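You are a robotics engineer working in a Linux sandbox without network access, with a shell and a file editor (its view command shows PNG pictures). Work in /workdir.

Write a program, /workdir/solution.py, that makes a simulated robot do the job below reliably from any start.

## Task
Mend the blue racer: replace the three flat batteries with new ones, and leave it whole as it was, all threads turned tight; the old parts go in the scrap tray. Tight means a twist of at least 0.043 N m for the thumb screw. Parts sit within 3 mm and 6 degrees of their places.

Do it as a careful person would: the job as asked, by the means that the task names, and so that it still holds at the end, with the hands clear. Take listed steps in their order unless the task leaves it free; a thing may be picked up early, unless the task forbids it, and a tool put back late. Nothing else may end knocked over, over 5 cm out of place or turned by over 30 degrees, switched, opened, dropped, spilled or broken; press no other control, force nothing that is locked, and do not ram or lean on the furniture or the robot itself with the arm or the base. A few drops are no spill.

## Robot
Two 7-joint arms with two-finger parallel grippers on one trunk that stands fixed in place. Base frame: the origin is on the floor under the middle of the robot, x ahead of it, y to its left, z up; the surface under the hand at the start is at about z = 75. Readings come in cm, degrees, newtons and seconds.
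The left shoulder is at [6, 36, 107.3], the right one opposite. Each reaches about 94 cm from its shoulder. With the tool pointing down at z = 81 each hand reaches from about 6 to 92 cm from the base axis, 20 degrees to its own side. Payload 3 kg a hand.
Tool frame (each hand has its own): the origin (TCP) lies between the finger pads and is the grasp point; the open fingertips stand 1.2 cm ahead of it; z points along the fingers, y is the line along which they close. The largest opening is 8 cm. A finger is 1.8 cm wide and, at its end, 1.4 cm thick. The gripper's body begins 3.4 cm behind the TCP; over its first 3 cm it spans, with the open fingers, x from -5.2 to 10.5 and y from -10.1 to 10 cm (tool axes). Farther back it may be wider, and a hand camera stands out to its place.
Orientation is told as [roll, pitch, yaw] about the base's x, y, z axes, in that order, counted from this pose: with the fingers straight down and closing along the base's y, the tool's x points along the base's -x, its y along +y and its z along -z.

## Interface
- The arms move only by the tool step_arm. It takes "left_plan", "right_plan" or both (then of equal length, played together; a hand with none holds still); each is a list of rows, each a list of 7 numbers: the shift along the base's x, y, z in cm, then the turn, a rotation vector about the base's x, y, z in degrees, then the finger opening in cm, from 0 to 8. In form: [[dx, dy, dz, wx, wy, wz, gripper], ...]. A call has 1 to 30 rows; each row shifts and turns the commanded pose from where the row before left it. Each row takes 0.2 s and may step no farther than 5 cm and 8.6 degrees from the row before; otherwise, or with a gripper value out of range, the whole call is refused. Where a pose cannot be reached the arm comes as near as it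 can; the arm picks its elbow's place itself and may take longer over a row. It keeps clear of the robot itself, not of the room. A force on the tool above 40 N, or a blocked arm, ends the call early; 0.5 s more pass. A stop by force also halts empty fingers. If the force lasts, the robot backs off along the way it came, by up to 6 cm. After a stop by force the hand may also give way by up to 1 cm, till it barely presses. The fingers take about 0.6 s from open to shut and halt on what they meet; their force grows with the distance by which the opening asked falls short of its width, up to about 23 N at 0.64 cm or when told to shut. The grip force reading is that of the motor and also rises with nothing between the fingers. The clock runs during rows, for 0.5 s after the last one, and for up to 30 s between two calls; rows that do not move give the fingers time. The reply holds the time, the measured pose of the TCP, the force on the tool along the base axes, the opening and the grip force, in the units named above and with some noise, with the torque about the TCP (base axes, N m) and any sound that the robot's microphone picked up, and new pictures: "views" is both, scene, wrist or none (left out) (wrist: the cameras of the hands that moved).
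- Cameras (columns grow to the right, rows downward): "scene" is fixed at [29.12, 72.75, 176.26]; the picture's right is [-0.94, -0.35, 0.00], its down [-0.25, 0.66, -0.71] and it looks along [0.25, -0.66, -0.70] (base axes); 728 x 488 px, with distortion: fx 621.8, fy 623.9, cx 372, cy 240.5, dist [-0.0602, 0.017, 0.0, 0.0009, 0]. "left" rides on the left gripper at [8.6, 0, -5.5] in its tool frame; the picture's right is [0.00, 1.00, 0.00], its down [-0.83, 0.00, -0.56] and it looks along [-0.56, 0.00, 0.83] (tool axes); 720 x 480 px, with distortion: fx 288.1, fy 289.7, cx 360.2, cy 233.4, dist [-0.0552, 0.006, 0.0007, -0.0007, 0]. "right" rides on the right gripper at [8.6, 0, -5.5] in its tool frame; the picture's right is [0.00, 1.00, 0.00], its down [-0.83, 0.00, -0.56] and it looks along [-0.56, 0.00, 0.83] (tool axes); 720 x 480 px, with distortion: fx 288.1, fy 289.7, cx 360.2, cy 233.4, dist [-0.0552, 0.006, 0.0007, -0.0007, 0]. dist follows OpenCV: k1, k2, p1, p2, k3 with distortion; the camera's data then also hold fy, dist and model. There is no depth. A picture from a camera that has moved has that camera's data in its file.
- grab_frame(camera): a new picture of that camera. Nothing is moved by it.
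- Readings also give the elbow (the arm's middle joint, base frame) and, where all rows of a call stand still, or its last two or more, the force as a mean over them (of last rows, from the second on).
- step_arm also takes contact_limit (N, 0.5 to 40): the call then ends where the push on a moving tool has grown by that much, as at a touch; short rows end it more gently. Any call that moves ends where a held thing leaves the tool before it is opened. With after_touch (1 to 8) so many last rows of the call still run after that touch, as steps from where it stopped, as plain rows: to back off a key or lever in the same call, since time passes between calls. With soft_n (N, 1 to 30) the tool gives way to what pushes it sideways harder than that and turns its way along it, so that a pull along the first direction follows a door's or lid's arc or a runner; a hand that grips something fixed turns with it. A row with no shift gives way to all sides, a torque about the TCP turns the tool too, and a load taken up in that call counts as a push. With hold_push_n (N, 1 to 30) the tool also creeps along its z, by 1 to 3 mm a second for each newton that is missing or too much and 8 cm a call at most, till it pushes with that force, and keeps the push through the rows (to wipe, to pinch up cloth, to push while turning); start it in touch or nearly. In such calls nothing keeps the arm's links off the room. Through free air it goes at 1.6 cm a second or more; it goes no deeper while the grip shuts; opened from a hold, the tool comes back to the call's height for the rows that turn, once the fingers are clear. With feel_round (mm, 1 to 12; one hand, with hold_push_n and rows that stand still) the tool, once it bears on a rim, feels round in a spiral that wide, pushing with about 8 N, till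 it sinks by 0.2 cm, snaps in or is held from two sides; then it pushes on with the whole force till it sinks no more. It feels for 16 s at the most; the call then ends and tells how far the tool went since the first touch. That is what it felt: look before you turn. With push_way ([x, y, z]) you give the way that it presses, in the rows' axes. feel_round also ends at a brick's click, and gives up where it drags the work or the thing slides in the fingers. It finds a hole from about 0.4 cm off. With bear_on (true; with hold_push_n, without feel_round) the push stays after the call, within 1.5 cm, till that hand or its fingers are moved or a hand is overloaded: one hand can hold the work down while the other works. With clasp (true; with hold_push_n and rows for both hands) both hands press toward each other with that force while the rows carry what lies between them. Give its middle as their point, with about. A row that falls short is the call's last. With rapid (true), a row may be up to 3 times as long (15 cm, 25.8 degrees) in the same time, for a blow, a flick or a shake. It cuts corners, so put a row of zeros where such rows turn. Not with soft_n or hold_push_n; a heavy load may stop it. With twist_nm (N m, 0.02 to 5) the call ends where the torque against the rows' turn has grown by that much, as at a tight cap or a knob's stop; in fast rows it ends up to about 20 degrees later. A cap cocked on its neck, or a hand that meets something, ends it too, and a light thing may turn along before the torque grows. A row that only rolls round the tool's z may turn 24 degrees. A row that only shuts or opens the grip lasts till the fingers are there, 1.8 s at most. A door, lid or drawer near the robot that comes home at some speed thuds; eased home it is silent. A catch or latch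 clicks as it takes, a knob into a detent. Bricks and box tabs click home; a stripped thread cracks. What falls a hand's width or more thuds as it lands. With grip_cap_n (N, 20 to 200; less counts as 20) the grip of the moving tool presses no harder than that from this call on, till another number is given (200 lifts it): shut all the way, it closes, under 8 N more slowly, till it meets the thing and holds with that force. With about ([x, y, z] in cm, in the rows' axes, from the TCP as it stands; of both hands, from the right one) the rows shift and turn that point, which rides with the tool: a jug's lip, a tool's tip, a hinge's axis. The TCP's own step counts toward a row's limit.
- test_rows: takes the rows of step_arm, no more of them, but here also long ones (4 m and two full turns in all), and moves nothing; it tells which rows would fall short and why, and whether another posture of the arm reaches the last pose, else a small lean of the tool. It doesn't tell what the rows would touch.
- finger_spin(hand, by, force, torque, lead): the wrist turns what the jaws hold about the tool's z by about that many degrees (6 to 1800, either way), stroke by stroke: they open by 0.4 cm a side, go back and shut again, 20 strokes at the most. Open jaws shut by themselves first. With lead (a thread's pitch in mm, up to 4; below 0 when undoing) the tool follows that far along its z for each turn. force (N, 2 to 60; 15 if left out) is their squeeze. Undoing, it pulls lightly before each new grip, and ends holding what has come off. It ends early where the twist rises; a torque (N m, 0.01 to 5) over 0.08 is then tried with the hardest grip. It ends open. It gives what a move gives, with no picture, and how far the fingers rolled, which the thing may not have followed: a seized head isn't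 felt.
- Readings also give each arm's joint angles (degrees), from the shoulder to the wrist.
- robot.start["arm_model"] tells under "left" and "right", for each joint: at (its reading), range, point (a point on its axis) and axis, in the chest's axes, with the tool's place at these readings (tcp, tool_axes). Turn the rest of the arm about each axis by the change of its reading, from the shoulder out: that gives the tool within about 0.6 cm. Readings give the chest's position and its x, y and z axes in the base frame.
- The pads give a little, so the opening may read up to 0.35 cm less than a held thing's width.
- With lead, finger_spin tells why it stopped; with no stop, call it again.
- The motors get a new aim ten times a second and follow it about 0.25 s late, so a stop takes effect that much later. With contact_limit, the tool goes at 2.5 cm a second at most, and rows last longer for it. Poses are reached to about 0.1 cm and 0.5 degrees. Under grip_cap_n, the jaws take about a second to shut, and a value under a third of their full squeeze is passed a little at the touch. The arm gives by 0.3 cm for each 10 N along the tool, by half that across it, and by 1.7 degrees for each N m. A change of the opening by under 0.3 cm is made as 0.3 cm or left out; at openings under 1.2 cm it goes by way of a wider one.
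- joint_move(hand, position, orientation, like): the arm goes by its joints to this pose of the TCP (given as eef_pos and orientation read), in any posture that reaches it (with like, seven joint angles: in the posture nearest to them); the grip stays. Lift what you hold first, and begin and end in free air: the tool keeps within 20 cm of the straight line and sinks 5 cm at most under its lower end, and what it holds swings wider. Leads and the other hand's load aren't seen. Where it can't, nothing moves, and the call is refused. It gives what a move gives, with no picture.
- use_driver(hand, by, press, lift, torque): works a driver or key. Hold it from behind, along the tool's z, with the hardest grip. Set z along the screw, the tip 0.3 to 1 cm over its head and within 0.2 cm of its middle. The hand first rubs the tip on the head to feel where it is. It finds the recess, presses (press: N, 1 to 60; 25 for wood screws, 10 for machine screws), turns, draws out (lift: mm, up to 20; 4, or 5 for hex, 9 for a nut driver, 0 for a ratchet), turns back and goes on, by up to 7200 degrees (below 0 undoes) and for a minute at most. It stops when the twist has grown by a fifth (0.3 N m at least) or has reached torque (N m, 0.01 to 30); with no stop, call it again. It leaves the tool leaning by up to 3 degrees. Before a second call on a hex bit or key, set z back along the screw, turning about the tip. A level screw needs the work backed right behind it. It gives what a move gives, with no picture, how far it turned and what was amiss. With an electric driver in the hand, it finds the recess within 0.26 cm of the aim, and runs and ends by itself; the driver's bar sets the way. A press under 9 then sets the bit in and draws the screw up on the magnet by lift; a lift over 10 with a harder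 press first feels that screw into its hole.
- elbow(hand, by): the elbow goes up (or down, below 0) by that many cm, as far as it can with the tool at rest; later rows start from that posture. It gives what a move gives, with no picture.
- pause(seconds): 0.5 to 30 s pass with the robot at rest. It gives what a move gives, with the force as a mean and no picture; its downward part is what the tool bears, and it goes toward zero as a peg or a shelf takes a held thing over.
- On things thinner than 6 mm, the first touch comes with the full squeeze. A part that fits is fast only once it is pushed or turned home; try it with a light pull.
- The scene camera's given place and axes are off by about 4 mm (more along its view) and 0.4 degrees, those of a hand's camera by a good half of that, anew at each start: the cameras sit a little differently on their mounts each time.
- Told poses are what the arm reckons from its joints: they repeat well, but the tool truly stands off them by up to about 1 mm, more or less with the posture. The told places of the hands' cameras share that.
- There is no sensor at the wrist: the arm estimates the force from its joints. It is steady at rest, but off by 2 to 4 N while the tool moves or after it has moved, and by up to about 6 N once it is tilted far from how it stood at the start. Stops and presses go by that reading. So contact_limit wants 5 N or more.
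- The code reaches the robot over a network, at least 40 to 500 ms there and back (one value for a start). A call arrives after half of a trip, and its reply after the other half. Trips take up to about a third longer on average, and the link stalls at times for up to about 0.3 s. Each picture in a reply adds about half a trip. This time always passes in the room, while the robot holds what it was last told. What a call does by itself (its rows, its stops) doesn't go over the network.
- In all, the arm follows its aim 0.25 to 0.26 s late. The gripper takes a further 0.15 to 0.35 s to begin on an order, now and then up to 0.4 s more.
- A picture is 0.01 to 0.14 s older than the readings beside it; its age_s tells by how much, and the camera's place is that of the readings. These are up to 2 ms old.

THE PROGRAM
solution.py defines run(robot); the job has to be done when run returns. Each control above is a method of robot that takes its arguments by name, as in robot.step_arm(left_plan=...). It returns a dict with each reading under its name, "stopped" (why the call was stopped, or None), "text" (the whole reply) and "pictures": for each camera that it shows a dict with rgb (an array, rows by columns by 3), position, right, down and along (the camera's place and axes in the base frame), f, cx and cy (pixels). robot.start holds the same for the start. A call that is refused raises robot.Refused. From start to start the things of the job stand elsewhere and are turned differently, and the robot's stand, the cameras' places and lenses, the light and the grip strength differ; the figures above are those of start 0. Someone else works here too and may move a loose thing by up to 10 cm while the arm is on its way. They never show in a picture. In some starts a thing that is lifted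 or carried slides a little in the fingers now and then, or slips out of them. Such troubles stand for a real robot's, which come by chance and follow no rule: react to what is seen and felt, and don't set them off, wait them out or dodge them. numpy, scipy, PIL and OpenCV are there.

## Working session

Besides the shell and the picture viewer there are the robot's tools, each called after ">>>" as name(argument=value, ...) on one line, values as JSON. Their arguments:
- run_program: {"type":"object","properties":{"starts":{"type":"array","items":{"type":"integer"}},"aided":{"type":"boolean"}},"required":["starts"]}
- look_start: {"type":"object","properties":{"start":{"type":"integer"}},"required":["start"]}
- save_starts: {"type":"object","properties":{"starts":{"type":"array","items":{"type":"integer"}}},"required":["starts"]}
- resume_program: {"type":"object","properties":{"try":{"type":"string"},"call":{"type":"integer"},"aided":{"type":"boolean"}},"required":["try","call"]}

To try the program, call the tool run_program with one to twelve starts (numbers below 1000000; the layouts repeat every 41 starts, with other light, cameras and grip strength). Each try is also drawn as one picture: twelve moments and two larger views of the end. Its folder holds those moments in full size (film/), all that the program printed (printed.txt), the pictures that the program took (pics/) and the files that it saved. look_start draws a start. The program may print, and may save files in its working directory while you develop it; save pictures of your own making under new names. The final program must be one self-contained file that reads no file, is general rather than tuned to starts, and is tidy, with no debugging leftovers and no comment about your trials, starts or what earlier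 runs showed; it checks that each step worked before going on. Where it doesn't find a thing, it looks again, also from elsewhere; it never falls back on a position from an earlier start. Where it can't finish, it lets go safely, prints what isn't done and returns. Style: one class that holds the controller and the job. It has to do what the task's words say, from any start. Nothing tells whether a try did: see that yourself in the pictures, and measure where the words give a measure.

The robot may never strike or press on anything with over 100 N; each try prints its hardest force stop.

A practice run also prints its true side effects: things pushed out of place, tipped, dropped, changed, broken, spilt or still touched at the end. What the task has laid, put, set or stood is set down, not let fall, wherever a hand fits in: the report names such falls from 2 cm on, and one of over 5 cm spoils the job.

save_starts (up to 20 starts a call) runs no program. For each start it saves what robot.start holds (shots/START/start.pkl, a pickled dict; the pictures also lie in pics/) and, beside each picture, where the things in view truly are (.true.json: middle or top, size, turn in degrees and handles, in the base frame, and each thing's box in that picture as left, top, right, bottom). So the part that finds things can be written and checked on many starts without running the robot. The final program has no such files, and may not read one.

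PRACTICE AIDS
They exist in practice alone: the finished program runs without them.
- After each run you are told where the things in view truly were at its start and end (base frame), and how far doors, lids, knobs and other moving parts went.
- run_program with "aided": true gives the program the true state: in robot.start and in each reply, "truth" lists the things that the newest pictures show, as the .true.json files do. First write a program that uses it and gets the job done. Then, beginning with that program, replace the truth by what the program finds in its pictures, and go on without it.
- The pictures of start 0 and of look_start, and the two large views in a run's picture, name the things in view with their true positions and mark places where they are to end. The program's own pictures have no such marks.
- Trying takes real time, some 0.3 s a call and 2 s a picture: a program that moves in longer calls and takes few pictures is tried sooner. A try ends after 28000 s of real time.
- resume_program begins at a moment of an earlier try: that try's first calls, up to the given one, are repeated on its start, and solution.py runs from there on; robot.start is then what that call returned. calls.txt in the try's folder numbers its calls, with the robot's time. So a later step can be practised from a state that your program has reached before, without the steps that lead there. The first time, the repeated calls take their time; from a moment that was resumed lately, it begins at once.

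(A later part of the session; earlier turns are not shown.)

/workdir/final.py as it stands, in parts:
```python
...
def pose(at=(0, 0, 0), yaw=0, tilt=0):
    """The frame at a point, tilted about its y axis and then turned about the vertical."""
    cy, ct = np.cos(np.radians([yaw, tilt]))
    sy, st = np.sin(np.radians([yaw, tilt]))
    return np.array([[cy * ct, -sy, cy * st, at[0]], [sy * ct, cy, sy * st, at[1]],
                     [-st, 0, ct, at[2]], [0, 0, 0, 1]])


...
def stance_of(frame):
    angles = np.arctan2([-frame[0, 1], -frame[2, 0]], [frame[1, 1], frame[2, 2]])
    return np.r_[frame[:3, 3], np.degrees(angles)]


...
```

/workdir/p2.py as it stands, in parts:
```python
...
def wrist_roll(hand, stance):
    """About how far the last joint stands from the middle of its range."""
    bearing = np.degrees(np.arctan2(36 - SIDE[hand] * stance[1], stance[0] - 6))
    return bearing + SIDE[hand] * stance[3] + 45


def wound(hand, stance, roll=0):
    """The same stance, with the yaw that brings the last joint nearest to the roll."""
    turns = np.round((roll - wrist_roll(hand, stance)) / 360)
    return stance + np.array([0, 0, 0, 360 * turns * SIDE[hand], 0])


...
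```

```bash
cd /workdir && grep -B30 -m1 "PRINT" runs/028_start26/log.txt | cut -c1-200
```

```text
c151 360.5 l travel<lay<remove_cover [81.24, 28.21, 88.77] [-0.2, 8.1, 89.8] Fz -0.1 Mz -0.01 w 5.86 j7 83.1  ['heard: pop']
c152 PIC left
     fit see_grasp<look [33] m 0.64 d [0.0, -0.02, -0.0, -0.08, -0.01]
   GRASP the cover [0.09, -0.0, -0.8, 179.92, 7.99] err ([0.05, 0.04, -0.03], 89.0, 1)
c153 365.8 l lay<remove_cover [81.24, 28.23, 79.71] [-0.2, 8.2, 89.7] Fz 1.2 Mz 0.08 w 5.86 j7 81.5  
c154 367.0 l settle<lower<lay [81.25, 28.21, 79.27] [-0.2, 8.2, 89.7] Fz 1.8 Mz 0.09 w 5.86 j7 81.5  
c155 371.6 l touch<lower<lay [81.21, 28.21, 77.78] [-0.2, 8.3, 89.7] Fz 1.7 Mz 0.02 w 5.86 j7 81.2 stopped in row 19 (left hand): the force on the tool changed 
   LOWER the cover 0.03
c156 373.4 l release<lay<remove_cover [81.21, 28.21, 77.78] [-0.2, 8.2, 89.7] Fz 1.1 Mz 0.0 w 7.26 j7 81.3  
c157 375.0 l release<lay<remove_cover [81.15, 28.17, 80.77] [-0.2, 8.2, 89.7] Fz -0.8 Mz 0.01 w 7.26 j7 81.6  
STEP <lambda>
   PLAN a flat battery left [78.3, 4.5, 84.72, -89.94, 0.0] cost 0.3
c158 376.9 l travel<reach_for<take [81.17, 28.13, 88.74] [-0.2, 8.2, 89.7] Fz 0.0 Mz 0.04 w 7.26 j7 83.2  
c159 383.3 l travel<reach_for<take [78.38, 4.53, 88.78] [-0.1, -0.1, -89.9] Fz 0.5 Mz 0.11 w 6.16 j7 -62.5  
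c160 PIC left
     fit see<sight [34] m 0.38 d [-0.4, 0.2, 0.0, -0.64, -0.0]
     fit see<sight [34] m 0.81 d [0.17, -0.84, -0.0, 0.03, 0.0]
     fit see<sight [34] m 0.32 d [0.09, 0.23, -0.0, 0.67, 0.0]
   SEE a flat battery True [78.47, 3.66, 83.05, 90.09, 0.0] err ([-1.43, -9.24, -2.05], 162.0, 2)
c161 385.5 l descend<reach_for<take [78.44, 3.71, 86.98] [-0.1, -0.1, -89.8] Fz 1.7 Mz 0.2 w 6.16 j7 -62.0  
c162 PIC left
     fit see<sight [35] m 0.39 d [0.33, -0.2, -0.0, -0.11, -0.0]
     fit see<sight [35] m 0.42 d [0.08, 0.3, -0.0, -0.1, 0.0]
     fit see<sight [35] m 0.0 d [-0.15, -0.3, 0.0, 0.0, 0.0]
   SEE a flat battery False [78.47, 3.66, 83.05, 90.09, 0.0] err ([-1.43, -9.24, -2.05], 162.0, 2)
     fit sight<reach_for [35] m 0.71 d [-0.82, 0.34, 0.0, -0.0, 0.0]
c163 387.6 l settle<reach_for<take [77.41, 4.86, 86.27] [-0.1, -0.1, -89.8] Fz 0.3 Mz 0.2 w 6.16 j7 -61.8  
c164 388.8 l settle<reach_for<take [77.41, 4.86, 86.25] [-0.1, -0.1, -89.8] Fz 0.2 Mz 0.19 w 6.16 j7 -61.8  
c165 391.4 l reach_for<take<scrap [77.43, 4.83, 84.72] [-0.1, -0.1, -89.8] Fz 1.8 Mz 0.19 w 6.16 j7 -61.7  
c166 394.8 l close_on<take<scrap [77.42, 4.83, 84.72] [-0.1, -0.1, -89.8] Fz 1.9 Mz 0.2 w 0.0 j7 -61.7  
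PRINT the fingers have missed a flat battery
```

```bash
cd /workdir && sed -n '/STEP remove_cover/,/c151/p' runs/028_start26/log.txt | cut -c1-260; grep -B24 -m1 "c230 " runs/028_start10/log.txt | grep -E "^c.* l |PLAN" | cut -c1-300; ls runs/028_start10; grep -m3 -n "229\b" runs/028_start10/calls.txt | cut -c1-300
```

```text
STEP remove_cover
   PLAN the cover left [78.3, 6.87, 84.59, -89.94, 8.0] cost 2.1
c125 305.4 l travel<reach_for<take [66.94, -3.53, 88.73] [0.1, 0.0, -0.2] Fz 0.4 Mz 0.0 w 2.9 j7 30.3  
c126 309.6 l travel<reach_for<take [78.31, 6.87, 88.79] [-0.1, 7.9, -89.6] Fz 0.5 Mz 0.16 w 7.21 j7 -62.0  
c127 PIC left
     fit sight<reach_for [30] m 0.74 d [0.06, 0.12, -0.0, -0.0, -0.0]
c128 311.8 l descend<reach_for<take [78.17, 6.85, 86.87] [-0.1, 7.9, -89.6] Fz 1.9 Mz 0.09 w 7.21 j7 -61.6  
c129 PIC left
     fit sight<reach_for [31] m 0.58 d [0.0, -0.14, -0.0, -0.0, -0.0]
c130 313.6 l settle<reach_for<take [78.29, 6.88, 86.16] [-0.1, 7.9, -89.5] Fz 1.8 Mz 0.11 w 7.21 j7 -61.6  
c131 314.8 l settle<reach_for<take [78.29, 6.87, 86.05] [-0.1, 7.9, -89.5] Fz 2.2 Mz 0.14 w 7.21 j7 -61.6  
c132 316.0 l settle<reach_for<take [78.29, 6.87, 86.06] [-0.1, 7.9, -89.5] Fz 1.9 Mz 0.13 w 7.21 j7 -61.6  
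c133 317.2 l settle<reach_for<take [78.19, 6.82, 86.14] [-0.1, 7.9, -89.5] Fz 1.0 Mz 0.14 w 7.21 j7 -61.5  
c134 319.8 l reach_for<take<remove_cover [78.2, 6.85, 84.59] [-0.1, 7.9, -89.5] Fz 2.4 Mz 0.19 w 7.21 j7 -61.4  
c135 321.0 l settle<reach_for<take [78.3, 6.92, 84.61] [-0.1, 7.9, -89.5] Fz 0.9 Mz 0.17 w 7.21 j7 -61.5  
c136 322.2 l settle<reach_for<take [78.19, 6.85, 84.59] [-0.1, 7.9, -89.5] Fz 0.6 Mz 0.22 w 7.21 j7 -61.4  
c137 323.4 l settle<reach_for<take [78.2, 6.86, 84.6] [-0.1, 7.9, -89.5] Fz 0.3 Mz 0.22 w 7.21 j7 -61.4  
c138 324.6 l settle<reach_for<take [78.25, 6.84, 84.54] [-0.1, 7.9, -89.5] Fz -0.2 Mz 0.11 w 7.21 j7 -61.4  
c139 329.6 r unlatch<take<remove_cover [75.21, -13.79, 94.5] [0.1, -24.9, 90.0] Fz 2.3 Mz -0.08 w 3.0 j7 -90.2  
c140 334.0 r unlatch<take<remove_cover [78.22, -1.86, 85.86] [0.0, -24.9, 90.0] Fz 0.8 Mz -0.1 w 3.0 j7 -52.4  
c141 336.2 r touch<unlatch<take [78.27, -1.82, 85.58] [0.0, -25.0, 90.0] Fz 0.7 Mz -0.06 w 3.0 j7 -52.7 stopped in row 7 (right hand): the force on the tool changed 
c142 338.6 r unlatch<take<remove_cover [78.32, -1.85, 85.37] [-0.3, -26.1, 90.3] Fz 15.2 Mz 0.09 w 3.0 j7 -53.4  
c143 340.9 l close_on<unlatch<take [78.25, 6.98, 84.45] [0.0, 9.4, -88.9] Fz 0.2 Mz 0.44 w 5.88 j7 -60.5  
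c144 344.4 l unlatch<take<remove_cover [78.17, 7.05, 84.5] [-0.2, 9.8, -88.9] Fz -16.3 Mz 0.44 w 5.87 j7 -60.4  
c145 345.9 r unlatch<take<remove_cover [78.25, -4.82, 88.53] [-0.2, -25.0, 89.9] Fz 0.8 Mz -0.31 w 3.0 j7 -52.5  
c146 347.7 r unlatch<take<remove_cover [75.27, -13.8, 94.51] [-0.1, -25.0, 89.9] Fz 1.2 Mz -0.23 w 3.0 j7 -52.2  
c147 349.1 r park<unlatch<take [75.29, -13.76, 96.89] [-0.1, -25.0, 89.9] Fz 2.3 Mz -0.28 w 3.0 j7 -51.7  
c148 352.9 r park<unlatch<take [41.92, -47.12, 107.91] [0.0, 0.0, 0.0] Fz 0.9 Mz 0.05 w 3.0 j7 20.5  
c149 PIC left
     fit see_grasp<look [32] m 0.0 d [0.0, -0.14, -0.02, -0.0, -0.01]
   GRASP the cover [0.11, 0.0, -0.79, 180.0, 8.0] err ([0.08, -0.05, -0.01], -90.0, 1)
c150 354.8 l travel<lay<remove_cover [78.25, 6.92, 88.93] [0.0, 8.2, -89.3] Fz -4.2 Mz 0.09 w 5.87 j7 -61.6  
c151 360.5 l travel<lay<remove_cover [81.24, 28.21, 88.77] [-0.2, 8.1, 89.8] Fz -0.1 Mz -0.01 w 5.86 j7 83.1  ['heard: pop']
c217 420.2 l lay<scrap [50.07, 8.67, 80.22] [0.0, -2.5, 12.1] Fz -0.7 Mz 0.02 w 1.3 j7 86.2  
c218 421.2 l settle<lower<lay [50.07, 8.59, 79.81] [0.0, -2.5, 12.1] Fz -0.8 Mz 0.01 w 1.3 j7 87.3  
c219 422.1 l settle<lower<lay [50.07, 8.58, 79.81] [0.0, -2.5, 12.1] Fz -0.9 Mz 0.0 w 1.3 j7 87.3  
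c220 423.1 l settle<lower<lay [50.05, 8.58, 79.67] [0.0, -2.5, 12.1] Fz -0.7 Mz 0.06 w 1.3 j7 87.4  
c221 424.0 l settle<lower<lay [50.13, 8.65, 79.68] [0.0, -2.5, 12.1] Fz -0.6 Mz 0.03 w 1.3 j7 87.3  
c222 427.6 l touch<lower<lay [50.05, 8.6, 78.42] [0.0, -2.4, 12.1] Fz -0.9 Mz 0.0 w 1.3 j7 89.5 stopped in row 15 (left hand): the force on the tool changed 
c223 429.2 l release<lay<scrap [50.1, 8.68, 78.45] [0.0, -2.4, 12.1] Fz -1.1 Mz -0.04 w 2.21 j7 89.4  
c224 430.5 l release<lay<scrap [50.1, 8.67, 81.37] [0.0, -2.4, 12.1] Fz -1.1 Mz -0.14 w 2.21 j7 87.2  
c225 432.1 l travel<scrap [50.01, 8.69, 88.66] [0.0, -2.4, 12.1] Fz -2.3 Mz -0.08 w 2.21 j7 81.5  
c226 433.1 l travel<scrap [50.19, 8.7, 88.76] [0.0, -2.4, 12.1] Fz -2.7 Mz -0.13 w 2.21 j7 81.3  
   PLAN a flat battery left [63.25, 11.95, 84.71, 89.98, 0.0] cost 46.7
c228 439.1 l travel<reach_for<take [60.88, 11.45, 88.73] [0.1, 0.1, 75.7] Fz 0.5 Mz -0.15 w 6.19 j7 118.9  ['left hand out of reach, approached as far as the arm can: row 11 (row 11: joint 1, 7 at its end (1 is at the shoulder); short by 1.2 cm and 7.0 degrees)']
c230 439.9 l descend<reach_for<take [60.97, 11.58, 88.73] [0.1, 0.0, 76.1] Fz 0.2 Mz -0.01 w 6.19 j7 119.2  ['left hand out of reach, approached as far as the arm can: row 1 (row 1: joint 1, 7 at its end (1 is at the shoulder); short by 0.3 cm and 1.0 degrees)']
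calls.txt
film
film.png
fits.pkl
log.txt
pics
printed.txt
solution.py
99:99 229.2 s step_arm
100:100 229.2 s grab_frame
229:229 439.1 s grab_frame
```

```bash
cd /workdir && cat > j7.py <<'E'
import re,sys,glob,numpy as np,final as F
for d in sys.argv[1:]:
    last={};out=[]
    for l in open(d+'/log.txt'):
        m=re.match(r'c(\d+) \S+ ([lr]) \S+ (\[.*?\]) (\[.*?\]).* j7 (\S+)',l)
        if not m: continue
        h={'l':'left','r':'right'}[m[2]];p=eval(m[3]);o=eval(m[4]);j=float(m[5])
        T=F.pose(p);T[:3,:3]=F.Rotation.from_euler('xyz',o,degrees=True).as_matrix();s=F.wound(h,F.stance_of(T),j+45);e=j+45-F.wrist_roll(h,s)
        if abs(e-last.get(h,0))>9: out.append(f'c{m[1]}{m[2]} {np.round(s).astype(int).tolist()} j7 {j:.0f} e{e:+.0f}');last[h]=e
    print(d[5:],' | '.join(out[:14]))
E
python3 j7.py runs/028_start10 runs/028_start14 runs/028_start6 runs/027_start3
```

```text
028_start10 c12l [60, 7, 90, -180, 0] j7 -135 e+17 | c16l [60, 7, 90, 0, 0] j7 31 e+3 | c23l [52, 2, 83, -120, 0] j7 -63 e+21 | c27l [52, 1, 83, 0, 0] j7 43 e+6 | c36r [58, 8, 96, 70, 0] j7 -17 e+13 | c38r [60, 7, 90, 180, 0] j7 -119 e+22 | c42r [60, 7, 90, 0, 0] j7 47 e+8 | c49r [52, 1, 83, 120, 0] j7 -56 e+25 | c53r [52, 2, 83, 0, 0] j7 51 e+12 | c62l [63, 6, 87, 18, 0] j7 30 e-16 | c70l [63, 6, 85, -216, 0] j7 -183 e+6 | c71l [63, 6, 86, 72, 0] j7 78 e-21 | c72l [63, 6, 85, -217, 0] j7 -183 e+6 | c73l [63, 6, 86, 71, 0] j7 77 e-22
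028_start14 c12l [61, 2, 90, -180, 0] j7 -129 e+19 | c16l [60, 2, 90, 0, 0] j7 37 e+5 | c23l [52, -4, 83, -120, 0] j7 -57 e+22 | c27l [52, -4, 83, 0, 0] j7 49 e+8 | c36r [58, 3, 96, 70, 0] j7 -20 e+13 | c38r [60, 2, 90, 180, 0] j7 -122 e+23 | c42r [60, 2, 90, 0, 0] j7 43 e+8 | c49r [52, -3, 83, 120, 0] j7 -60 e+25 | c53r [52, -4, 83, 0, 0] j7 47 e+12 | c58r [42, -47, 108, 0, 0] j7 -15 e+3 | c62l [63, 1, 87, 14, 0] j7 32 e-13 | c74l [63, 1, 86, -220, 0] j7 -180 e+9 | c75l [63, 1, 86, 67, 0] j7 80 e-18 | c76l [63, 1, 85, -220, 0] j7 -181 e+8
028_start6 c12r [60, -9, 90, 180, 0] j7 -134 e+19 | c16r [60, -9, 90, 0, 0] j7 32 e+5 | c23r [52, -14, 83, 120, 0] j7 -73 e+22 | c25r [52, -14, 83, 200, 0] j7 -143 e+31 | c27r [52, -14, 83, 0, 0] j7 34 e+8 | c36l [58, -3, 96, -70, 0] j7 -22 e+11 | c38l [60, -8, 90, -180, 0] j7 -120 e+20 | c42l [60, -8, 90, 0, 0] j7 46 e+6 | c49l [52, -14, 83, -120, 0] j7 -52 e+20 | c53l [52, -13, 83, 0, 0] j7 56 e+9 | c62r [63, -9, 87, -20, 0] j7 34 e-11 | c75r [63, -9, 85, 214, 0] j7 -178 e+11 | c76r [63, -9, 85, -74, 0] j7 83 e-16 | c77r [63, -9, 86, 214, 0] j7 -178 e+11
027_start3 c12r [70, -8, 90, 180, 0] j7 -139 e+18 | c16r [70, -8, 90, 0, 0] j7 26 e+3 | c23r [62, -14, 83, 120, 0] j7 -79 e+20 | c27r [62, -14, 83, 0, 0] j7 28 e+6 | c36l [68, -3, 96, -70, 0] j7 -27 e+10 | c51l [62, -13, 83, -200, 0] j7 -138 e+21 | c53l [62, -14, 83, 0, 0] j7 49 e+7 | c62r [73, -9, 87, -23, 0] j7 35 e-10 | c75r [73, -9, 86, 211, 0] j7 -179 e+10 | c76r [73, -9, 85, -78, 0] j7 84 e-15 | c77r [73, -9, 86, 211, 0] j7 -179 e+10 | c78r [73, -9, 85, -77, 0] j7 85 e-14 | c79r [73, -9, 86, 211, 0] j7 -180 e+10 | c80r [73, -9, 86, -77, 0] j7 85 e-15
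```

```bash
cd /workdir && grep -B8 -A3 -m1 "PRINT" runs/028_start18/log.txt | cut -c1-200; sed -n '/c198 /,$p' runs/028_start18/log.txt | grep -E "PRINT|RECOG|PLAN|SEE|close_on|heard" | cut -c1-200; echo; grep -B4 -m1 "PRINT" runs/028_start6/log.txt | cut -c1-200; sed -n '/c321 /,$p' runs/028_start6/log.txt | grep -E "PRINT|RECOG|PLAN|SEE|close_on|heard" | cut -c1-200; echo;  grep -B4 -m1 "PRINT" runs/028_start14/log.txt | cut -c1-200; sed -n '/c340 /,$p' runs/028_start14/log.txt | grep -E "PRINT|RECOG|PLAN|SEE|close_on|heard|LOWER" | cut -c1-200
```

```text
c195 447.1 l take<scrap [68.21, 6.81, 86.56] [-0.3, -0.1, -89.9] Fz -1.4 Mz -0.13 w 4.8 j7 -35.9  
c196 PIC left
     fit see_grasp<look [42] m 0.4 d [0.0, -0.08, -0.01, -0.02, 0.01]
     fit see_grasp<look [42] m 0.02 d [0.0, -0.53, 0.0, 0.0, -0.0]
     fit see_grasp<look [42] m 0.19 d [0.0, -0.18, 0.0, -0.0, 0.0]
   GRASP a flat battery [-0.0, -0.0, -1.67, -180.0, 0.0] err ([0.0, -0.09, 0.09], 90.0, 0)
c197 449.0 l travel<scrap [68.23, 6.82, 88.66] [-0.3, -0.1, -89.9] Fz -0.2 Mz -0.05 w 4.8 j7 -36.3  
c198 452.4 l travel<scrap [61.72, 24.45, 88.68] [-0.4, -0.1, -166.0] Fz 0.1 Mz 0.17 w 2.42 j7 -114.8 stopped in row 12 (left hand): the held thing left the tool; 
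PRINT a flat battery left the fingers
c199 454.0 l clear_hand [61.75, 24.46, 88.68] [-0.4, -0.1, -166.1] Fz 0.0 Mz 0.11 w 3.23 j7 -114.9  
c200 455.3 l clear_hand [61.75, 24.45, 89.21] [-0.4, -0.1, -166.1] Fz -0.5 Mz -0.13 w 3.23 j7 -115.1  
c201 457.1 l search<scrap [61.76, 24.45, 89.21] [-0.4, -0.1, -166.1] Fz -0.5 Mz -0.13 w 7.97 j7 -115.1  
PRINT a flat battery left the fingers
   RECOGNISE a flat battery True [54.21, 8.6, 76.67, 0.12, -0.22] err ([-13.99, -0.8, -6.33], -90.0, 0) t 1.4
   PLAN a flat battery left [54.21, 8.6, 78.34, 0.12, 0.0] cost 0.0
   SEE a flat battery True [53.97, 8.77, 76.67, 0.01, -0.22] err ([-14.23, -0.63, -6.33], -90.0, 0)
   SEE a flat battery True [53.64, 8.63, 76.67, -0.08, -0.22] err ([-14.56, -0.77, -6.33], -90.0, 0)
c220 502.2 l close_on<take<scrap [53.62, 8.58, 78.39] [0.3, 0.0, -0.1] Fz 0.6 Mz 0.16 w 0.0 j7 70.3  
PRINT the fingers have missed a flat battery
   RECOGNISE a flat battery True [58.2, -8.26, 77.22, 90.03, -0.49] err ([-10.0, -17.66, -5.78], -90.0, 0) t 1.3
   PLAN a flat battery left [58.2, -7.92, 78.86, -89.97, -12.0] cost 9.0
   SEE a flat battery True [58.24, -8.15, 77.22, 90.3, -0.49] err ([-9.96, -17.55, -5.78], -90.0, 0)
   SEE a flat battery False [58.24, -8.15, 77.22, 90.3, -0.49] err ([-9.96, -17.55, -5.78], -90.0, 0)
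PRINT a flat battery is not where it was
   RECOGNISE a flat battery True [54.08, 5.46, 76.54, -0.07, -0.19] err None t 1.7
   PLAN a flat battery left [54.08, 5.46, 78.21, -0.07, 0.0] cost 1.0
   SEE a flat battery True [54.04, 5.1, 76.54, -0.15, -0.19] err ([-14.16, -4.3, -6.46], -90.0, 0)
   SEE a flat battery True [53.74, 5.22, 76.54, -0.22, -0.19] err ([-9.16, -18.68, -2.26], 39.0, 47)
c258 591.0 l close_on<take<scrap [53.73, 5.22, 78.19] [0.2, 0.3, 0.0] Fz 0.0 Mz -0.13 w 0.0 j7 72.9  
PRINT the fingers have missed a flat battery
   RECOGNISE a flat battery True [53.95, 8.8, 75.78, -0.23, 0.86] err ([-14.25, -0.6, -7.22], -90.0, 0) t 1.5
   PLAN a flat battery left [53.72, 8.8, 77.44, -0.23, -8.0] cost 14.1
   SEE a flat battery True [54.47, 8.9, 75.78, -0.62, 0.86] err ([-13.73, -0.5, -7.22], -90.0, 0)
   SEE a flat battery True [54.56, 8.87, 75.78, -1.2, 0.86] err ([-8.34, -15.03, -3.02], 39.0, 47)
PRINT the fingers do not get round a flat battery
   PLAN a flat battery right [54.56, 8.87, 77.45, -1.2, 0.0] cost 16.3
   SEE a flat battery True [54.35, 8.87, 75.78, -0.69, 0.86] err ([-13.85, -0.53, -7.22], -90.0, 0)
   SEE a flat battery False [54.35, 8.87, 75.78, -0.69, 0.86] err ([-8.55, -15.03, -3.02], 39.0, 46)
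PRINT a flat battery is not where it was
   RECOGNISE a flat battery True [59.48, -8.22, 77.27, 90.41, -0.39] err ([-8.72, -17.62, -5.73], -90.0, 0) t 1.3
   PLAN a flat battery left [59.48, -8.57, 78.9, -89.59, 12.0] cost 1.3
   SEE a flat battery False [59.48, -8.22, 77.27, 90.41, -0.39] err ([-3.42, -32.12, -1.53], 39.0, 46)
PRINT a flat battery is not where it was
PRINT Stopped: a step keeps going wrong. Not done: scrap flat battery 2, scrap flat battery 3, read the bay's marks, fit new battery 1, fit new battery 2, fit new battery 3, put the cover back, put th

     fit see_grasp<look [73] m 0.86 d [0.0, -0.0, 0.0, -0.07, -0.0]
   GRASP a new battery [0.05, -0.0, -1.66, 179.93, -0.0] err ([0.0, -0.05, 0.01], -90.0, 0)
c320 670.5 r travel<insert<fill [54.27, -27.43, 88.69] [-0.4, 0.0, 90.3] Fz -0.7 Mz -0.16 w 4.8 j7 -78.9  
c321 672.5 r travel<insert<fill [59.0, -13.4, 88.59] [-0.1, 0.2, 90.3] Fz 1.4 Mz 0.07 w 0.64 j7 -63.3 stopped in row 6 (right hand): the held thing left the tool; ['heard: thud']
PRINT a new battery left the fingers
c321 672.5 r travel<insert<fill [59.0, -13.4, 88.59] [-0.1, 0.2, 90.3] Fz 1.4 Mz 0.07 w 0.64 j7 -63.3 stopped in row 6 (right hand): the held thing left the tool; ['heard: thud']
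PRINT a new battery left the fingers
   RECOGNISE a new battery False [59.0, -13.35, 86.92, -89.77, -0.2] err ([-4.2, -7.75, 3.92], -89.0, 0) t 0.5
   RECOGNISE a new battery True [84.42, 5.82, 75.95, -179.6, -0.03] err ([21.12, 8.82, -7.05], 90.0, 0) t 0.6
PRINT Stopped: a new battery lies where no hand gets at it. Not done: fit new battery 3, put the cover back, put the thumb screw back, tighten the thumb screw.

c339 PIC right
     fit see_grasp<look [75] m 0.57 d [-0.0, 0.02, 0.01, -0.0, -0.87]
   GRASP the cover [0.05, 0.0, -0.92, -0.0, -0.47] err ([0.01, 0.01, -0.08], -90.0, 0)
c340 641.1 r travel<insert<refit_cover [66.03, -13.68, 87.99] [-0.3, -0.2, 90.1] Fz -0.1 Mz -0.05 w 4.84 j7 -62.7 stopped in row 5 (right hand): the held thing left the tool; 
PRINT the cover left the fingers
PRINT the cover left the fingers
   RECOGNISE the cover True [66.0, -13.62, 76.85, 91.14, 0.07] err ([0.02, 0.03, -0.04], -89.0, 0) t 1.1
   PLAN the cover right [66.0, -13.62, 77.8, 91.14, 0.0] cost 0.1
   SEE the cover True [66.03, -13.62, 76.86, 91.3, 0.07] err ([0.05, 0.03, -0.04], -89.0, 0)
   SEE the cover True [65.98, -13.64, 76.86, 91.24, 0.07] err ([0.0, 0.01, -0.04], -89.0, 0)
c365 683.5 r close_on<take<refit_cover [65.92, -13.68, 77.81] [-0.2, -0.2, 91.1] Fz 0.7 Mz 0.01 w 5.85 j7 -63.1  
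c376 700.3 r touch<lower<insert [63.22, 6.95, 84.52] [-0.3, 0.1, 90.0] Fz 5.7 Mz 0.01 w 5.85 j7 -45.7  ['heard: snap']
   LOWER the cover -0.07
   PLAN the thumb screw left [52.02, -3.51, 79.35, -0.0, 0.0] cost 1.0
   SEE the thumb screw True [52.0, -3.52, 78.3, 90.01, 0.0] err ([-0.1, -0.02, 0.03], -7.0, 0)
   SEE the thumb screw True [52.01, -3.47, 78.31, 90.01, 0.0] err ([-0.09, 0.03, 0.03], -7.0, 0)
c394 732.2 l close_on<take<start_screw [52.03, -3.47, 79.38] [0.0, -0.1, -0.1] Fz 1.4 Mz 0.03 w 1.48 j7 79.9  
   LOWER the thumb screw -0.06
PRINT The racer is mended.
```

```bash
cd /workdir && cat > solution.py <<'E'
def run(robot):
    def p(t,r): print(t,r['left_eef_pos'],r['left_orientation'],r['left_joint angles'],r['left_elbow'],r.get('stopped'),[x[:120] for x in r.get('text','').split('\n') if not x.startswith(('time','left_','right_','chest','left joints','right joints'))])
    p('now',robot.start)
    p('up',robot.elbow(hand='left',by=25))
    p('up',robot.elbow(hand='left',by=25))
    p('turn',robot.step_arm(left_plan=[[0,0,0,0,0,22.5,3]]*4))
    p('up',robot.elbow(hand='left',by=25))
    p('turn',robot.step_arm(left_plan=[[0,0,0,0,0,-22.5,3]]*14))
    p('turn',robot.step_arm(left_plan=[[0,0,0,0,0,22.5,3]]*10))
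    print({k:[j['range'] for j in v['joints']] if 'joints' in v else str(v)[:600] for k,v in robot.start.get('arm_model',{}).items()})
E
grep -E "^c38[0-9] " runs/028_start14/log.txt | cut -c1-130
```

```text
c380 709.6 r park<use<reach_for [41.91, -47.04, 108.04] [-0.1, 0.1, -0.5] Fz -1.3 Mz 0.05 w 7.35 j7 -13.0  
c381 714.4 l travel<reach_for<take [52.01, -3.52, 88.62] [0.1, -0.1, -0.1] Fz 0.7 Mz 0.11 w 2.88 j7 73.3  
c382 PIC left
c383 718.4 l descend<reach_for<take [52.02, -3.52, 81.66] [0.0, -0.1, -0.1] Fz 0.4 Mz 0.13 w 2.88 j7 78.4  
c384 PIC left
c385 720.0 l settle<reach_for<take [51.94, -3.44, 80.83] [0.0, -0.1, -0.1] Fz 0.4 Mz 0.13 w 2.88 j7 78.7  
c386 721.0 l settle<reach_for<take [52.04, -3.43, 80.9] [0.0, -0.1, -0.1] Fz 0.6 Mz 0.09 w 2.88 j7 78.8  
c387 722.1 l settle<reach_for<take [52.03, -3.43, 80.89] [0.0, -0.1, -0.1] Fz 0.5 Mz 0.08 w 2.88 j7 78.8  
c388 723.1 l settle<reach_for<take [51.94, -3.5, 80.8] [0.0, -0.1, -0.1] Fz 0.5 Mz 0.09 w 2.88 j7 79.0  
c389 725.7 l reach_for<take<start_screw [52.0, -3.52, 79.37] [0.0, -0.1, -0.1] Fz 0.5 Mz 0.09 w 2.88 j7 79.9  
```

>>> resume_program(try="028_start14", call=385)

```text
start 14: the program ran to its end; ended at 730 s after 6 calls; force stops 0; side effects: none; picture: runs/029_start14/film.png
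truly, at the start (base frame, cm): fresh battery middle [54.3, -9.7, 77.7], turned -90.0 degrees; fresh battery middle [54.3, -13.5, 77.7], turned -90.0 degrees; fresh battery middle [54.3, -17.3, 77.7], turned -90.0 degrees; cell cover middle [63.3, 6.1, 83.6], turned -90.0 degrees; thumb screw middle [63.3, 1.1, 83.5], turned -90.0 degrees; rally scrap top [55.5, 27.7, 76.8], turned -90.0 degrees; scrap tray middle [55.5, 27.7, 77.9], turned -90.0 degrees; blue racer leaflet middle [84.3, -15.6, 88.3], turned -90.0 degrees; blue racer middle [63.3, 6.8, 80.5], turned -90.0 degrees; battery job board middle [60.5, 7.0, 78.6], turned -90.0 degrees; screwdriver middle [79.2, 31.3, 75.8], turned -70.0 degrees
truly, at the end (base frame, cm): fresh battery middle [63.4, 4.5, 83.0], turned -90.0 degrees; fresh battery middle [63.4, 9.5, 83.0], turned -90.0 degrees; fresh battery middle [63.4, 7.0, 83.0], turned 90.0 degrees; cell cover middle [63.4, 6.0, 83.6], turned -90.0 degrees; thumb screw middle [52.1, -3.5, 77.7], turned -7.0 degrees; rally scrap top [55.5, 27.8, 76.8], turned -90.0 degrees; battery job board middle [60.5, 7.0, 78.6], turned -90.0 degrees; blue racer middle [63.4, 6.8, 80.5], turned -90.0 degrees; scrap tray middle [55.5, 27.8, 77.9], turned -90.0 degrees; blue racer leaflet middle [84.3, -15.6, 88.3], turned -90.0 degrees; test button middle [85.0, 17.0, 77.0], slid to -0.0 (shut 0.0, open 0.3); battery tester middle [89.0, 17.0, 76.5], turned -90.0 degrees
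truly, parts that move: test button slides from 0 (shut) to 3 (open) mm: -0 at the start, -0 to -0 on the way, -0 at the end; charger switch slides from 0 (shut) to 14 (open) mm: 0 at the start, 0 to 0 on the way, 0 at the end; green box lid turns from 0 (shut) to 115 (open) degrees: -0 at the start, -0 to -0 on the way, -0 at the end
now [51.97, -3.45, 80.84] [0.0, -0.1, -0.1] [164.2, -59.9, -117.9, 109.4, -66.2, 56.7, 78.7] [36.21, 36.99, 119.8] None []
up [51.98, -3.45, 80.86] [0.0, -0.1, -0.1] [164.2, -59.9, -117.9, 109.4, -66.2, 56.7, 78.7] [36.21, 36.99, 119.8] None ['left hand out of reach, approached as far as the arm can: row 1']
up [51.98, -3.45, 80.86] [0.0, -0.1, -0.1] [164.2, -59.9, -117.9, 109.4, -66.2, 56.7, 78.7] [36.21, 36.99, 119.8] None ['left hand out of reach, approached as far as the arm can: row 1']
turn [52.03, -3.37, 80.87] [-0.1, -0.2, 40.2] [163.8, -60.3, -117.5, 109.4, -66.7, 57.1, 119.0] [36.2, 37.21, 119.7] None ['left hand out of reach, approached as far as the arm can: row 2 (row 2: joint 1, 7 at its end (1 is at the shoulder); sh']
up [52.01, -3.39, 80.87] [-0.1, -0.1, 39.8] [163.8, -60.3, -117.4, 109.4, -66.8, 57.2, 118.6] [36.2, 37.21, 119.6] None ['left hand out of reach, approached as far as the arm can: row 1']
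turn [52.05, -3.34, 80.89] [0.0, 0.2, 84.4] [156.5, -78.3, -104.1, 108.5, -83.0, 72.9, -193.1] [37.89, 41.1, 111.7] None []
turn [52.01, -3.4, 80.88] [0.2, 0.1, -49.6] [160.6, -67.1, -111.9, 108.7, -73.4, 63.5, 31.2] [37.09, 38.89, 116.79] None []
{'left': "{'at': [6.49, -17.64, 9.0, 138.09, 3.16, 59.37, 13.4], 'range': [[-164.0, 164.0], [-99.0, 99.0], [-164.0, 164.0], [6.0, 174.0], [-164.0, 164.0], [-33.0, 179.0], [-209.0, 119.0]], 'point': [[6.0, 36.0, 0.0], [6.0, 36.0, 0.0], [-3.52, 37.08, 30.11], [4.05, 34.92, 32.58], [40.17, 25.81, 20.12], [40.17, 25.81, 20.12], [48.73, 23.76, 9.42]], 'axis': [[0.0, 0.0, -1.0], [0.113, 0.9936, 0.0], [0.3011, -0.0342, -0.953], [0.2597, 0.9645, 0.0474], [-0.837, 0.2004, 0.5093], [0.2328, 0.9725, 0.0], [-0.0003, 0.0001, 1.0]], 'slides': [False, False, False, False, False, False, False], 'tcp': [48.73, 23.76, -0", 'right': "{'at': [9.83, 8.09, 4.74, 104.37, -0.72, 67.58, 14.79], 'range': [[-164.0, 164.0], [-99.0, 99.0], [-164.0, 164.0], [6.0, 174.0], [-164.0, 164.0], [-33.0, 179.0], [-209.0, 119.0]], 'point': [[6.0, -36.0, 0.0], [6.0, -36.0, 0.0], [10.38, -35.24, 31.29], [18.29, -33.18, 30.13], [55.67, -23.41, 23.1], [55.67, -23.41, 23.1], [64.18, -21.16, 12.4]], 'axis': [[0.0, 0.0, 1.0], [-0.1708, 0.9853, 0.0], [0.1387, 0.024, 0.99], [-0.2508, 0.968, 0.0116], [0.8937, 0.2362, -0.3815], [-0.2555, 0.9668, 0.0], [-0.0002, 0.0, -1.0]], 'slides': [False, False, False, False, False, False, False], 'tcp': [64.18, -21.1"}
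```

```bash
cd /workdir && cat build.sh && cat p1.py
```

```text
#!/bin/sh
cd /workdir; cat p1.py p2.py > final.py; python3 -c "import final" || exit 1
if [ "$1" = final ]; then cp final.py solution.py; else printf 'import sys\nsys.path.insert(0,"/workdir")\nfrom wrap import run\n' > solution.py; fi
"""Changes the three batteries of the blue racer.

Lengths are in cm, angles in degrees and forces in newtons. A frame is a 4 x 4 pose.
A stance of a hand is [x, y, z, yaw, tilt]. In the hand's frame z points away from the
fingertips, y is the line along which they close, and the camera sits on the -x side.
In the car's frame the origin is the middle of the battery bay, level with the upturned
chassis; x runs from the screw to the switch and y toward the screw's stand.
"""
from itertools import product
from types import SimpleNamespace

import cv2
import numpy as np
from scipy.optimize import least_squares
from scipy.spatial.transform import Rotation


# ---------------------------------------------------------------------------- geometry

def pose(at=(0, 0, 0), yaw=0, tilt=0):
    """The frame at a point, tilted about its y axis and then turned about the vertical."""
    cy, ct = np.cos(np.radians([yaw, tilt]))
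    sy, st = np.sin(np.radians([yaw, tilt]))
    return np.array([[cy * ct, -sy, cy * st, at[0]], [sy * ct, cy, sy * st, at[1]],
                     [-st, 0, ct, at[2]], [0, 0, 0, 1]])


def frame_of(stance):
    return pose(stance[:3], *stance[3:])


def stance_of(frame):
    angles = np.arctan2([-frame[0, 1], -frame[2, 0]], [frame[1, 1], frame[2, 2]])
    return np.r_[frame[:3, 3], np.degrees(angles)]


def place(frame, points):
    return np.asarray(points, float) @ frame[:3, :3].T + frame[:3, 3]


def within(frame, other):
    """The other frame as it is seen from the first."""
    return np.linalg.inv(frame) @ other


def nudge(frame, change, axes):
    """Shifts a frame, and turns it about its own origin, along the given axes."""
    moved = frame.copy()
    moved[:3, 3] += axes @ change[:3]
    moved[:3, :3] = cv2.Rodrigues(axes @ np.radians(change[3:6]))[0] @ frame[:3, :3]
    return moved


def grid(xs, ys, zs):
    return np.array(list(product(xs, ys, zs)), float)


def slab(half_x, half_y, low, high, radius=0, at=(0, 0)):
    """The corners of an upright block with rounded edges."""
    arc = np.radians(np.arange(0, 91, 15))
    corner = np.c_[half_x - radius * (1 - np.cos(arc)), half_y - radius * (1 - np.sin(arc))]
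    points = [[*(p * [sx, sy] + at), z] for p in corner
              for sx, sy, z in product((1, -1), (1, -1), (low, high))]
    return np.unique(np.round(points, 4), axis=0)


def disc(radius, low, high, at=(0, 0)):
    return slab(radius, radius, low, high, radius, at)


def rod(radius, start, end):
    """A cylinder along y."""
    return disc(radius, start, end)[:, [0, 2, 1]]


# ------------------------------------------------------------------------------ vision

def mounted(view, mount):
    """Corrects the told place of a view's camera by a shift and a turn in its own axes."""
    view.at = view.told_at + mount[:3] @ view.told_axes
    view.axes = cv2.Rodrigues(np.radians(mount[3:6]))[0] @ view.told_axes
    return view


def project(view, points):
    ray = (np.asarray(points, float) - view.at) @ view.axes.T
    depth = np.maximum(ray[..., 2], 1e-3)
    x, y = np.clip(ray[..., 0] / depth, -2, 2), np.clip(ray[..., 1] / depth, -2, 2)
    k1, k2, p1, p2, k3 = view.distortion
    r = x * x + y * y
    gain = 1 + r * (k1 + r * (k2 + r * k3))
    return view.centre + view.focal * np.stack(
        [x * gain + 2 * p1 * x * y + p2 * (r + 2 * x * x),
         y * gain + 2 * p2 * x * y + p1 * (r + 2 * y * y)], -1)


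def hide(view, points):
    """Marks the part of a view that a convex shape covers."""
    hull = cv2.convexHull(project(view, points).round().astype(np.int32))
    cv2.fillConvexPoly(view.clear, hull, 0)
    cv2.polylines(view.clear, [hull], True, 0, 6)


def sample(image, pixels):
    table = pixels.astype(np.float32).reshape(-1, pixels.shape[-2], 2)
    return cv2.remap(image, table, None, cv2.INTER_LINEAR).reshape(pixels.shape[:-1])


def rim(flat, count):
    """Evenly spread points round the convex hull of flat points, as weights on those
    points, with the outward normal at each."""
    order = cv2.convexHull(flat.astype(np.float32), returnPoints=False)[:, 0]
    sides = flat[np.roll(order, -1)] - flat[order]
    lengths = np.linalg.norm(sides, axis=1)
    ends = np.cumsum(lengths)
    run = (np.arange(count) + .5) / count * ends[-1]
    side = np.searchsorted(ends, run)
    back = (ends[side] - run) / lengths[side]
    weights = np.zeros((count, len(flat)))
    weights[np.arange(count), order[side]] = back
    weights[np.arange(count), np.roll(order, -1)[side]] = 1 - back
    return weights, sides[side, ::-1] * [1, -1] / lengths[side, None]


def outline(view, frame, shape, axes):
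    """The pixels in clear sight on a convex shape's outline, their outward normals, and
    how they move with the shape."""
    points = place(frame, shape)
    ray = (points - view.at) @ view.axes.T
    if ray[:, 2].min() < 1:
        return None
    weights, normals = rim(ray[:, :2] / ray[:, 2:], 72)
    points = weights @ points
    pixels = project(view, points)
    seen = sample(view.clear, pixels) > 0
    if seen.sum() < 12:
        return None
    ways = [*axes.T, *(np.cross(np.radians(axis), points - frame[:3, 3]) for axis in axes.T)]
    motion = np.stack([project(view, points + .01 * way) - pixels for way in ways], -1) * 100
    return pixels[seen], normals[seen], motion[seen]


def fit(views, parts, frame, slack, span=0, axes=None):
    """Moves a model until its outlines lie on the edges in the views.

    Each part is a convex shape with the colour in which it stands out. The slack is the
    doubt in each shift and turn; the span is how far to try level shifts first. Returns
    the frame, with the share of the outlines that was found as its match.
    """
    if axes is None:
        axes = pose(yaw=stance_of(frame)[3])[:3, :3]
    pairs = [(view, shape, view.log @ colour) for view in views for shape, colour in parts]

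    def outlines(at):
        traced = [(outline(view, at, shape, axes), image) for view, shape, image in pairs]
        return [(*line, image) for line, image in traced if line]

    if span:
        steps = np.linspace(-span, span, 2 * int(min(span / .07, 15)) + 1)
        shifts = grid(steps, steps if slack[1] > .05 else [0], [0])
        score = -1e-3 * np.linalg.norm(shifts, axis=1)
        for pixels, normals, motion, image in outlines(frame):
            moved = pixels + np.einsum("nij,sj->sni", motion[..., :3], shifts)
            rise = sample(image, moved - 2.5 * normals) - sample(image, moved + 2.5 * normals)
            score += np.tanh(rise / (2 * CONTRAST)).sum(1)
        frame = nudge(frame, np.r_[shifts[score.argmax()], 0, 0, 0], axes)
    # The seventh unknown is by how many pixels the outlines look swollen.
    change, stiffness = np.zeros(7), np.r_[np.maximum(slack, 1e-4), .7] ** -2
    for reach in (7, 5, 4, 3, 3, 3):
        lines = outlines(nudge(frame, change, axes))
        if not lines:
            return SimpleNamespace(frame=frame, match=0.0)
        across = np.arange(-reach - 1.5, reach + 1.6, .25)
        offsets, slopes, gaps, weights = across[6:-6], [], [], []
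        for pixels, normals, motion, image in lines:
            cut = sample(image, pixels[:, None] + normals[:, None] * (across + change[6])[:, None])
            rise = cut[:, :-12] - cut[:, 12:]
            best = (rise * np.exp(-.5 * (offsets / reach) ** 2)).argmax(1)
            top = rise[np.arange(len(best)), best]
            peak = (rise - .6 * top[:, None]).clip(0) * (abs(offsets - offsets[best, None]) < 2.1)
            gaps.append(peak @ offsets / (peak.sum(1) + 1e-9))
            weights.append((top / CONTRAST - .3).clip(0, 1))
            slopes.append(np.c_[np.einsum("ni,nij->nj", normals, motion), np.ones(len(best))])
        slopes, gaps, weights = map(np.concatenate, (slopes, gaps, weights))
        step = np.zeros(7)
        for _ in range(4):
            trust = slopes.T * weights / (1 + ((gaps - slopes @ step) * 4 / reach) ** 2) ** 2 / 4
            step = np.linalg.solve(trust @ slopes + np.diag(stiffness),
                                   trust @ gaps - stiffness * change)
        change += step
    match = np.mean((weights > .3) & (abs(gaps - slopes @ step) < 1.3))
    return SimpleNamespace(frame=nudge(frame, change, axes), match=float(match))


def sweep(views, parts, tilt, middle, half, heights, yaws, cell, count=5):
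    """The likeliest frames of a model that lies at one of the heights, anywhere within
    half of the middle, judged on the views as laid flat on a map of square cells."""
    shapes = [place(pose(tilt=tilt), shape) for shape, _ in parts]
    size, pad = int(half / cell), int(np.abs(np.concatenate(shapes)).max() * 1.5 / cell) + 1
    steps = np.arange(-size, size + 1) * cell
    ground = np.stack(np.meshgrid(middle[0] + steps, middle[1] + steps, 0, indexing="ij"), -1)
    ways = np.radians(np.arange(8) * 22.5)
    ways = np.round(2.5 * np.c_[np.cos(ways), np.sin(ways)]).astype(int)
    width, found = len(steps), []
    for height in heights:
        fields = []
        for shape, (_, colour) in zip(shapes, parts):
            field, seen = np.zeros((8, width, width), np.float32), 0
            for view in views:
                pixels = project(view, ground[:, :, 0] + UP * (height + shape[:, 2].mean()))
                flat = cv2.blur(sample(view.log @ colour, pixels), (2, 2))
                clear = cv2.erode(sample(view.clear, pixels), np.ones((7, 7)), borderValue=0)
                for layer, way in zip(field, ways):
                    rise = np.roll(flat, way, (0, 1)) - np.roll(flat, -way, (0, 1))
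                    layer += clear * np.tanh(rise / (2 * CONTRAST))
                seen = seen + clear
            field = np.pad(field / np.maximum(seen, min(2, len(views))), [(0,), (pad,), (pad,)])
            fields.append([*field, *-field])
        scores = np.zeros((len(yaws), width, width), np.float32)
        for score, yaw in zip(scores, yaws):
            for shape, field in zip(shapes, fields):
                flat = place(pose(yaw=yaw), shape)[:, :2]
                weights, normals = rim(flat, 32)
                layers = np.round(np.arctan2(normals[:, 1], normals[:, 0]) * 8 / np.pi)
                for (i, j), layer in zip((weights @ flat / cell).round().astype(int) + pad, layers):
                    score += field[int(layer)][i:i + width, j:j + width]
        best = scores.max(0)
        peaks = np.argwhere(best == cv2.dilate(best, np.ones((9, 9))))
        for i, j in peaks[np.argsort(-best[tuple(peaks.T)])[:count]]:
            at = ground[i, j, 0] + UP * height
            found.append((best[i, j], pose(at, yaws[scores[:, i, j].argmax()], tilt)))
    return [frame for _, frame in sorted(found, key=lambda entry: -entry[0])[:count]]
```

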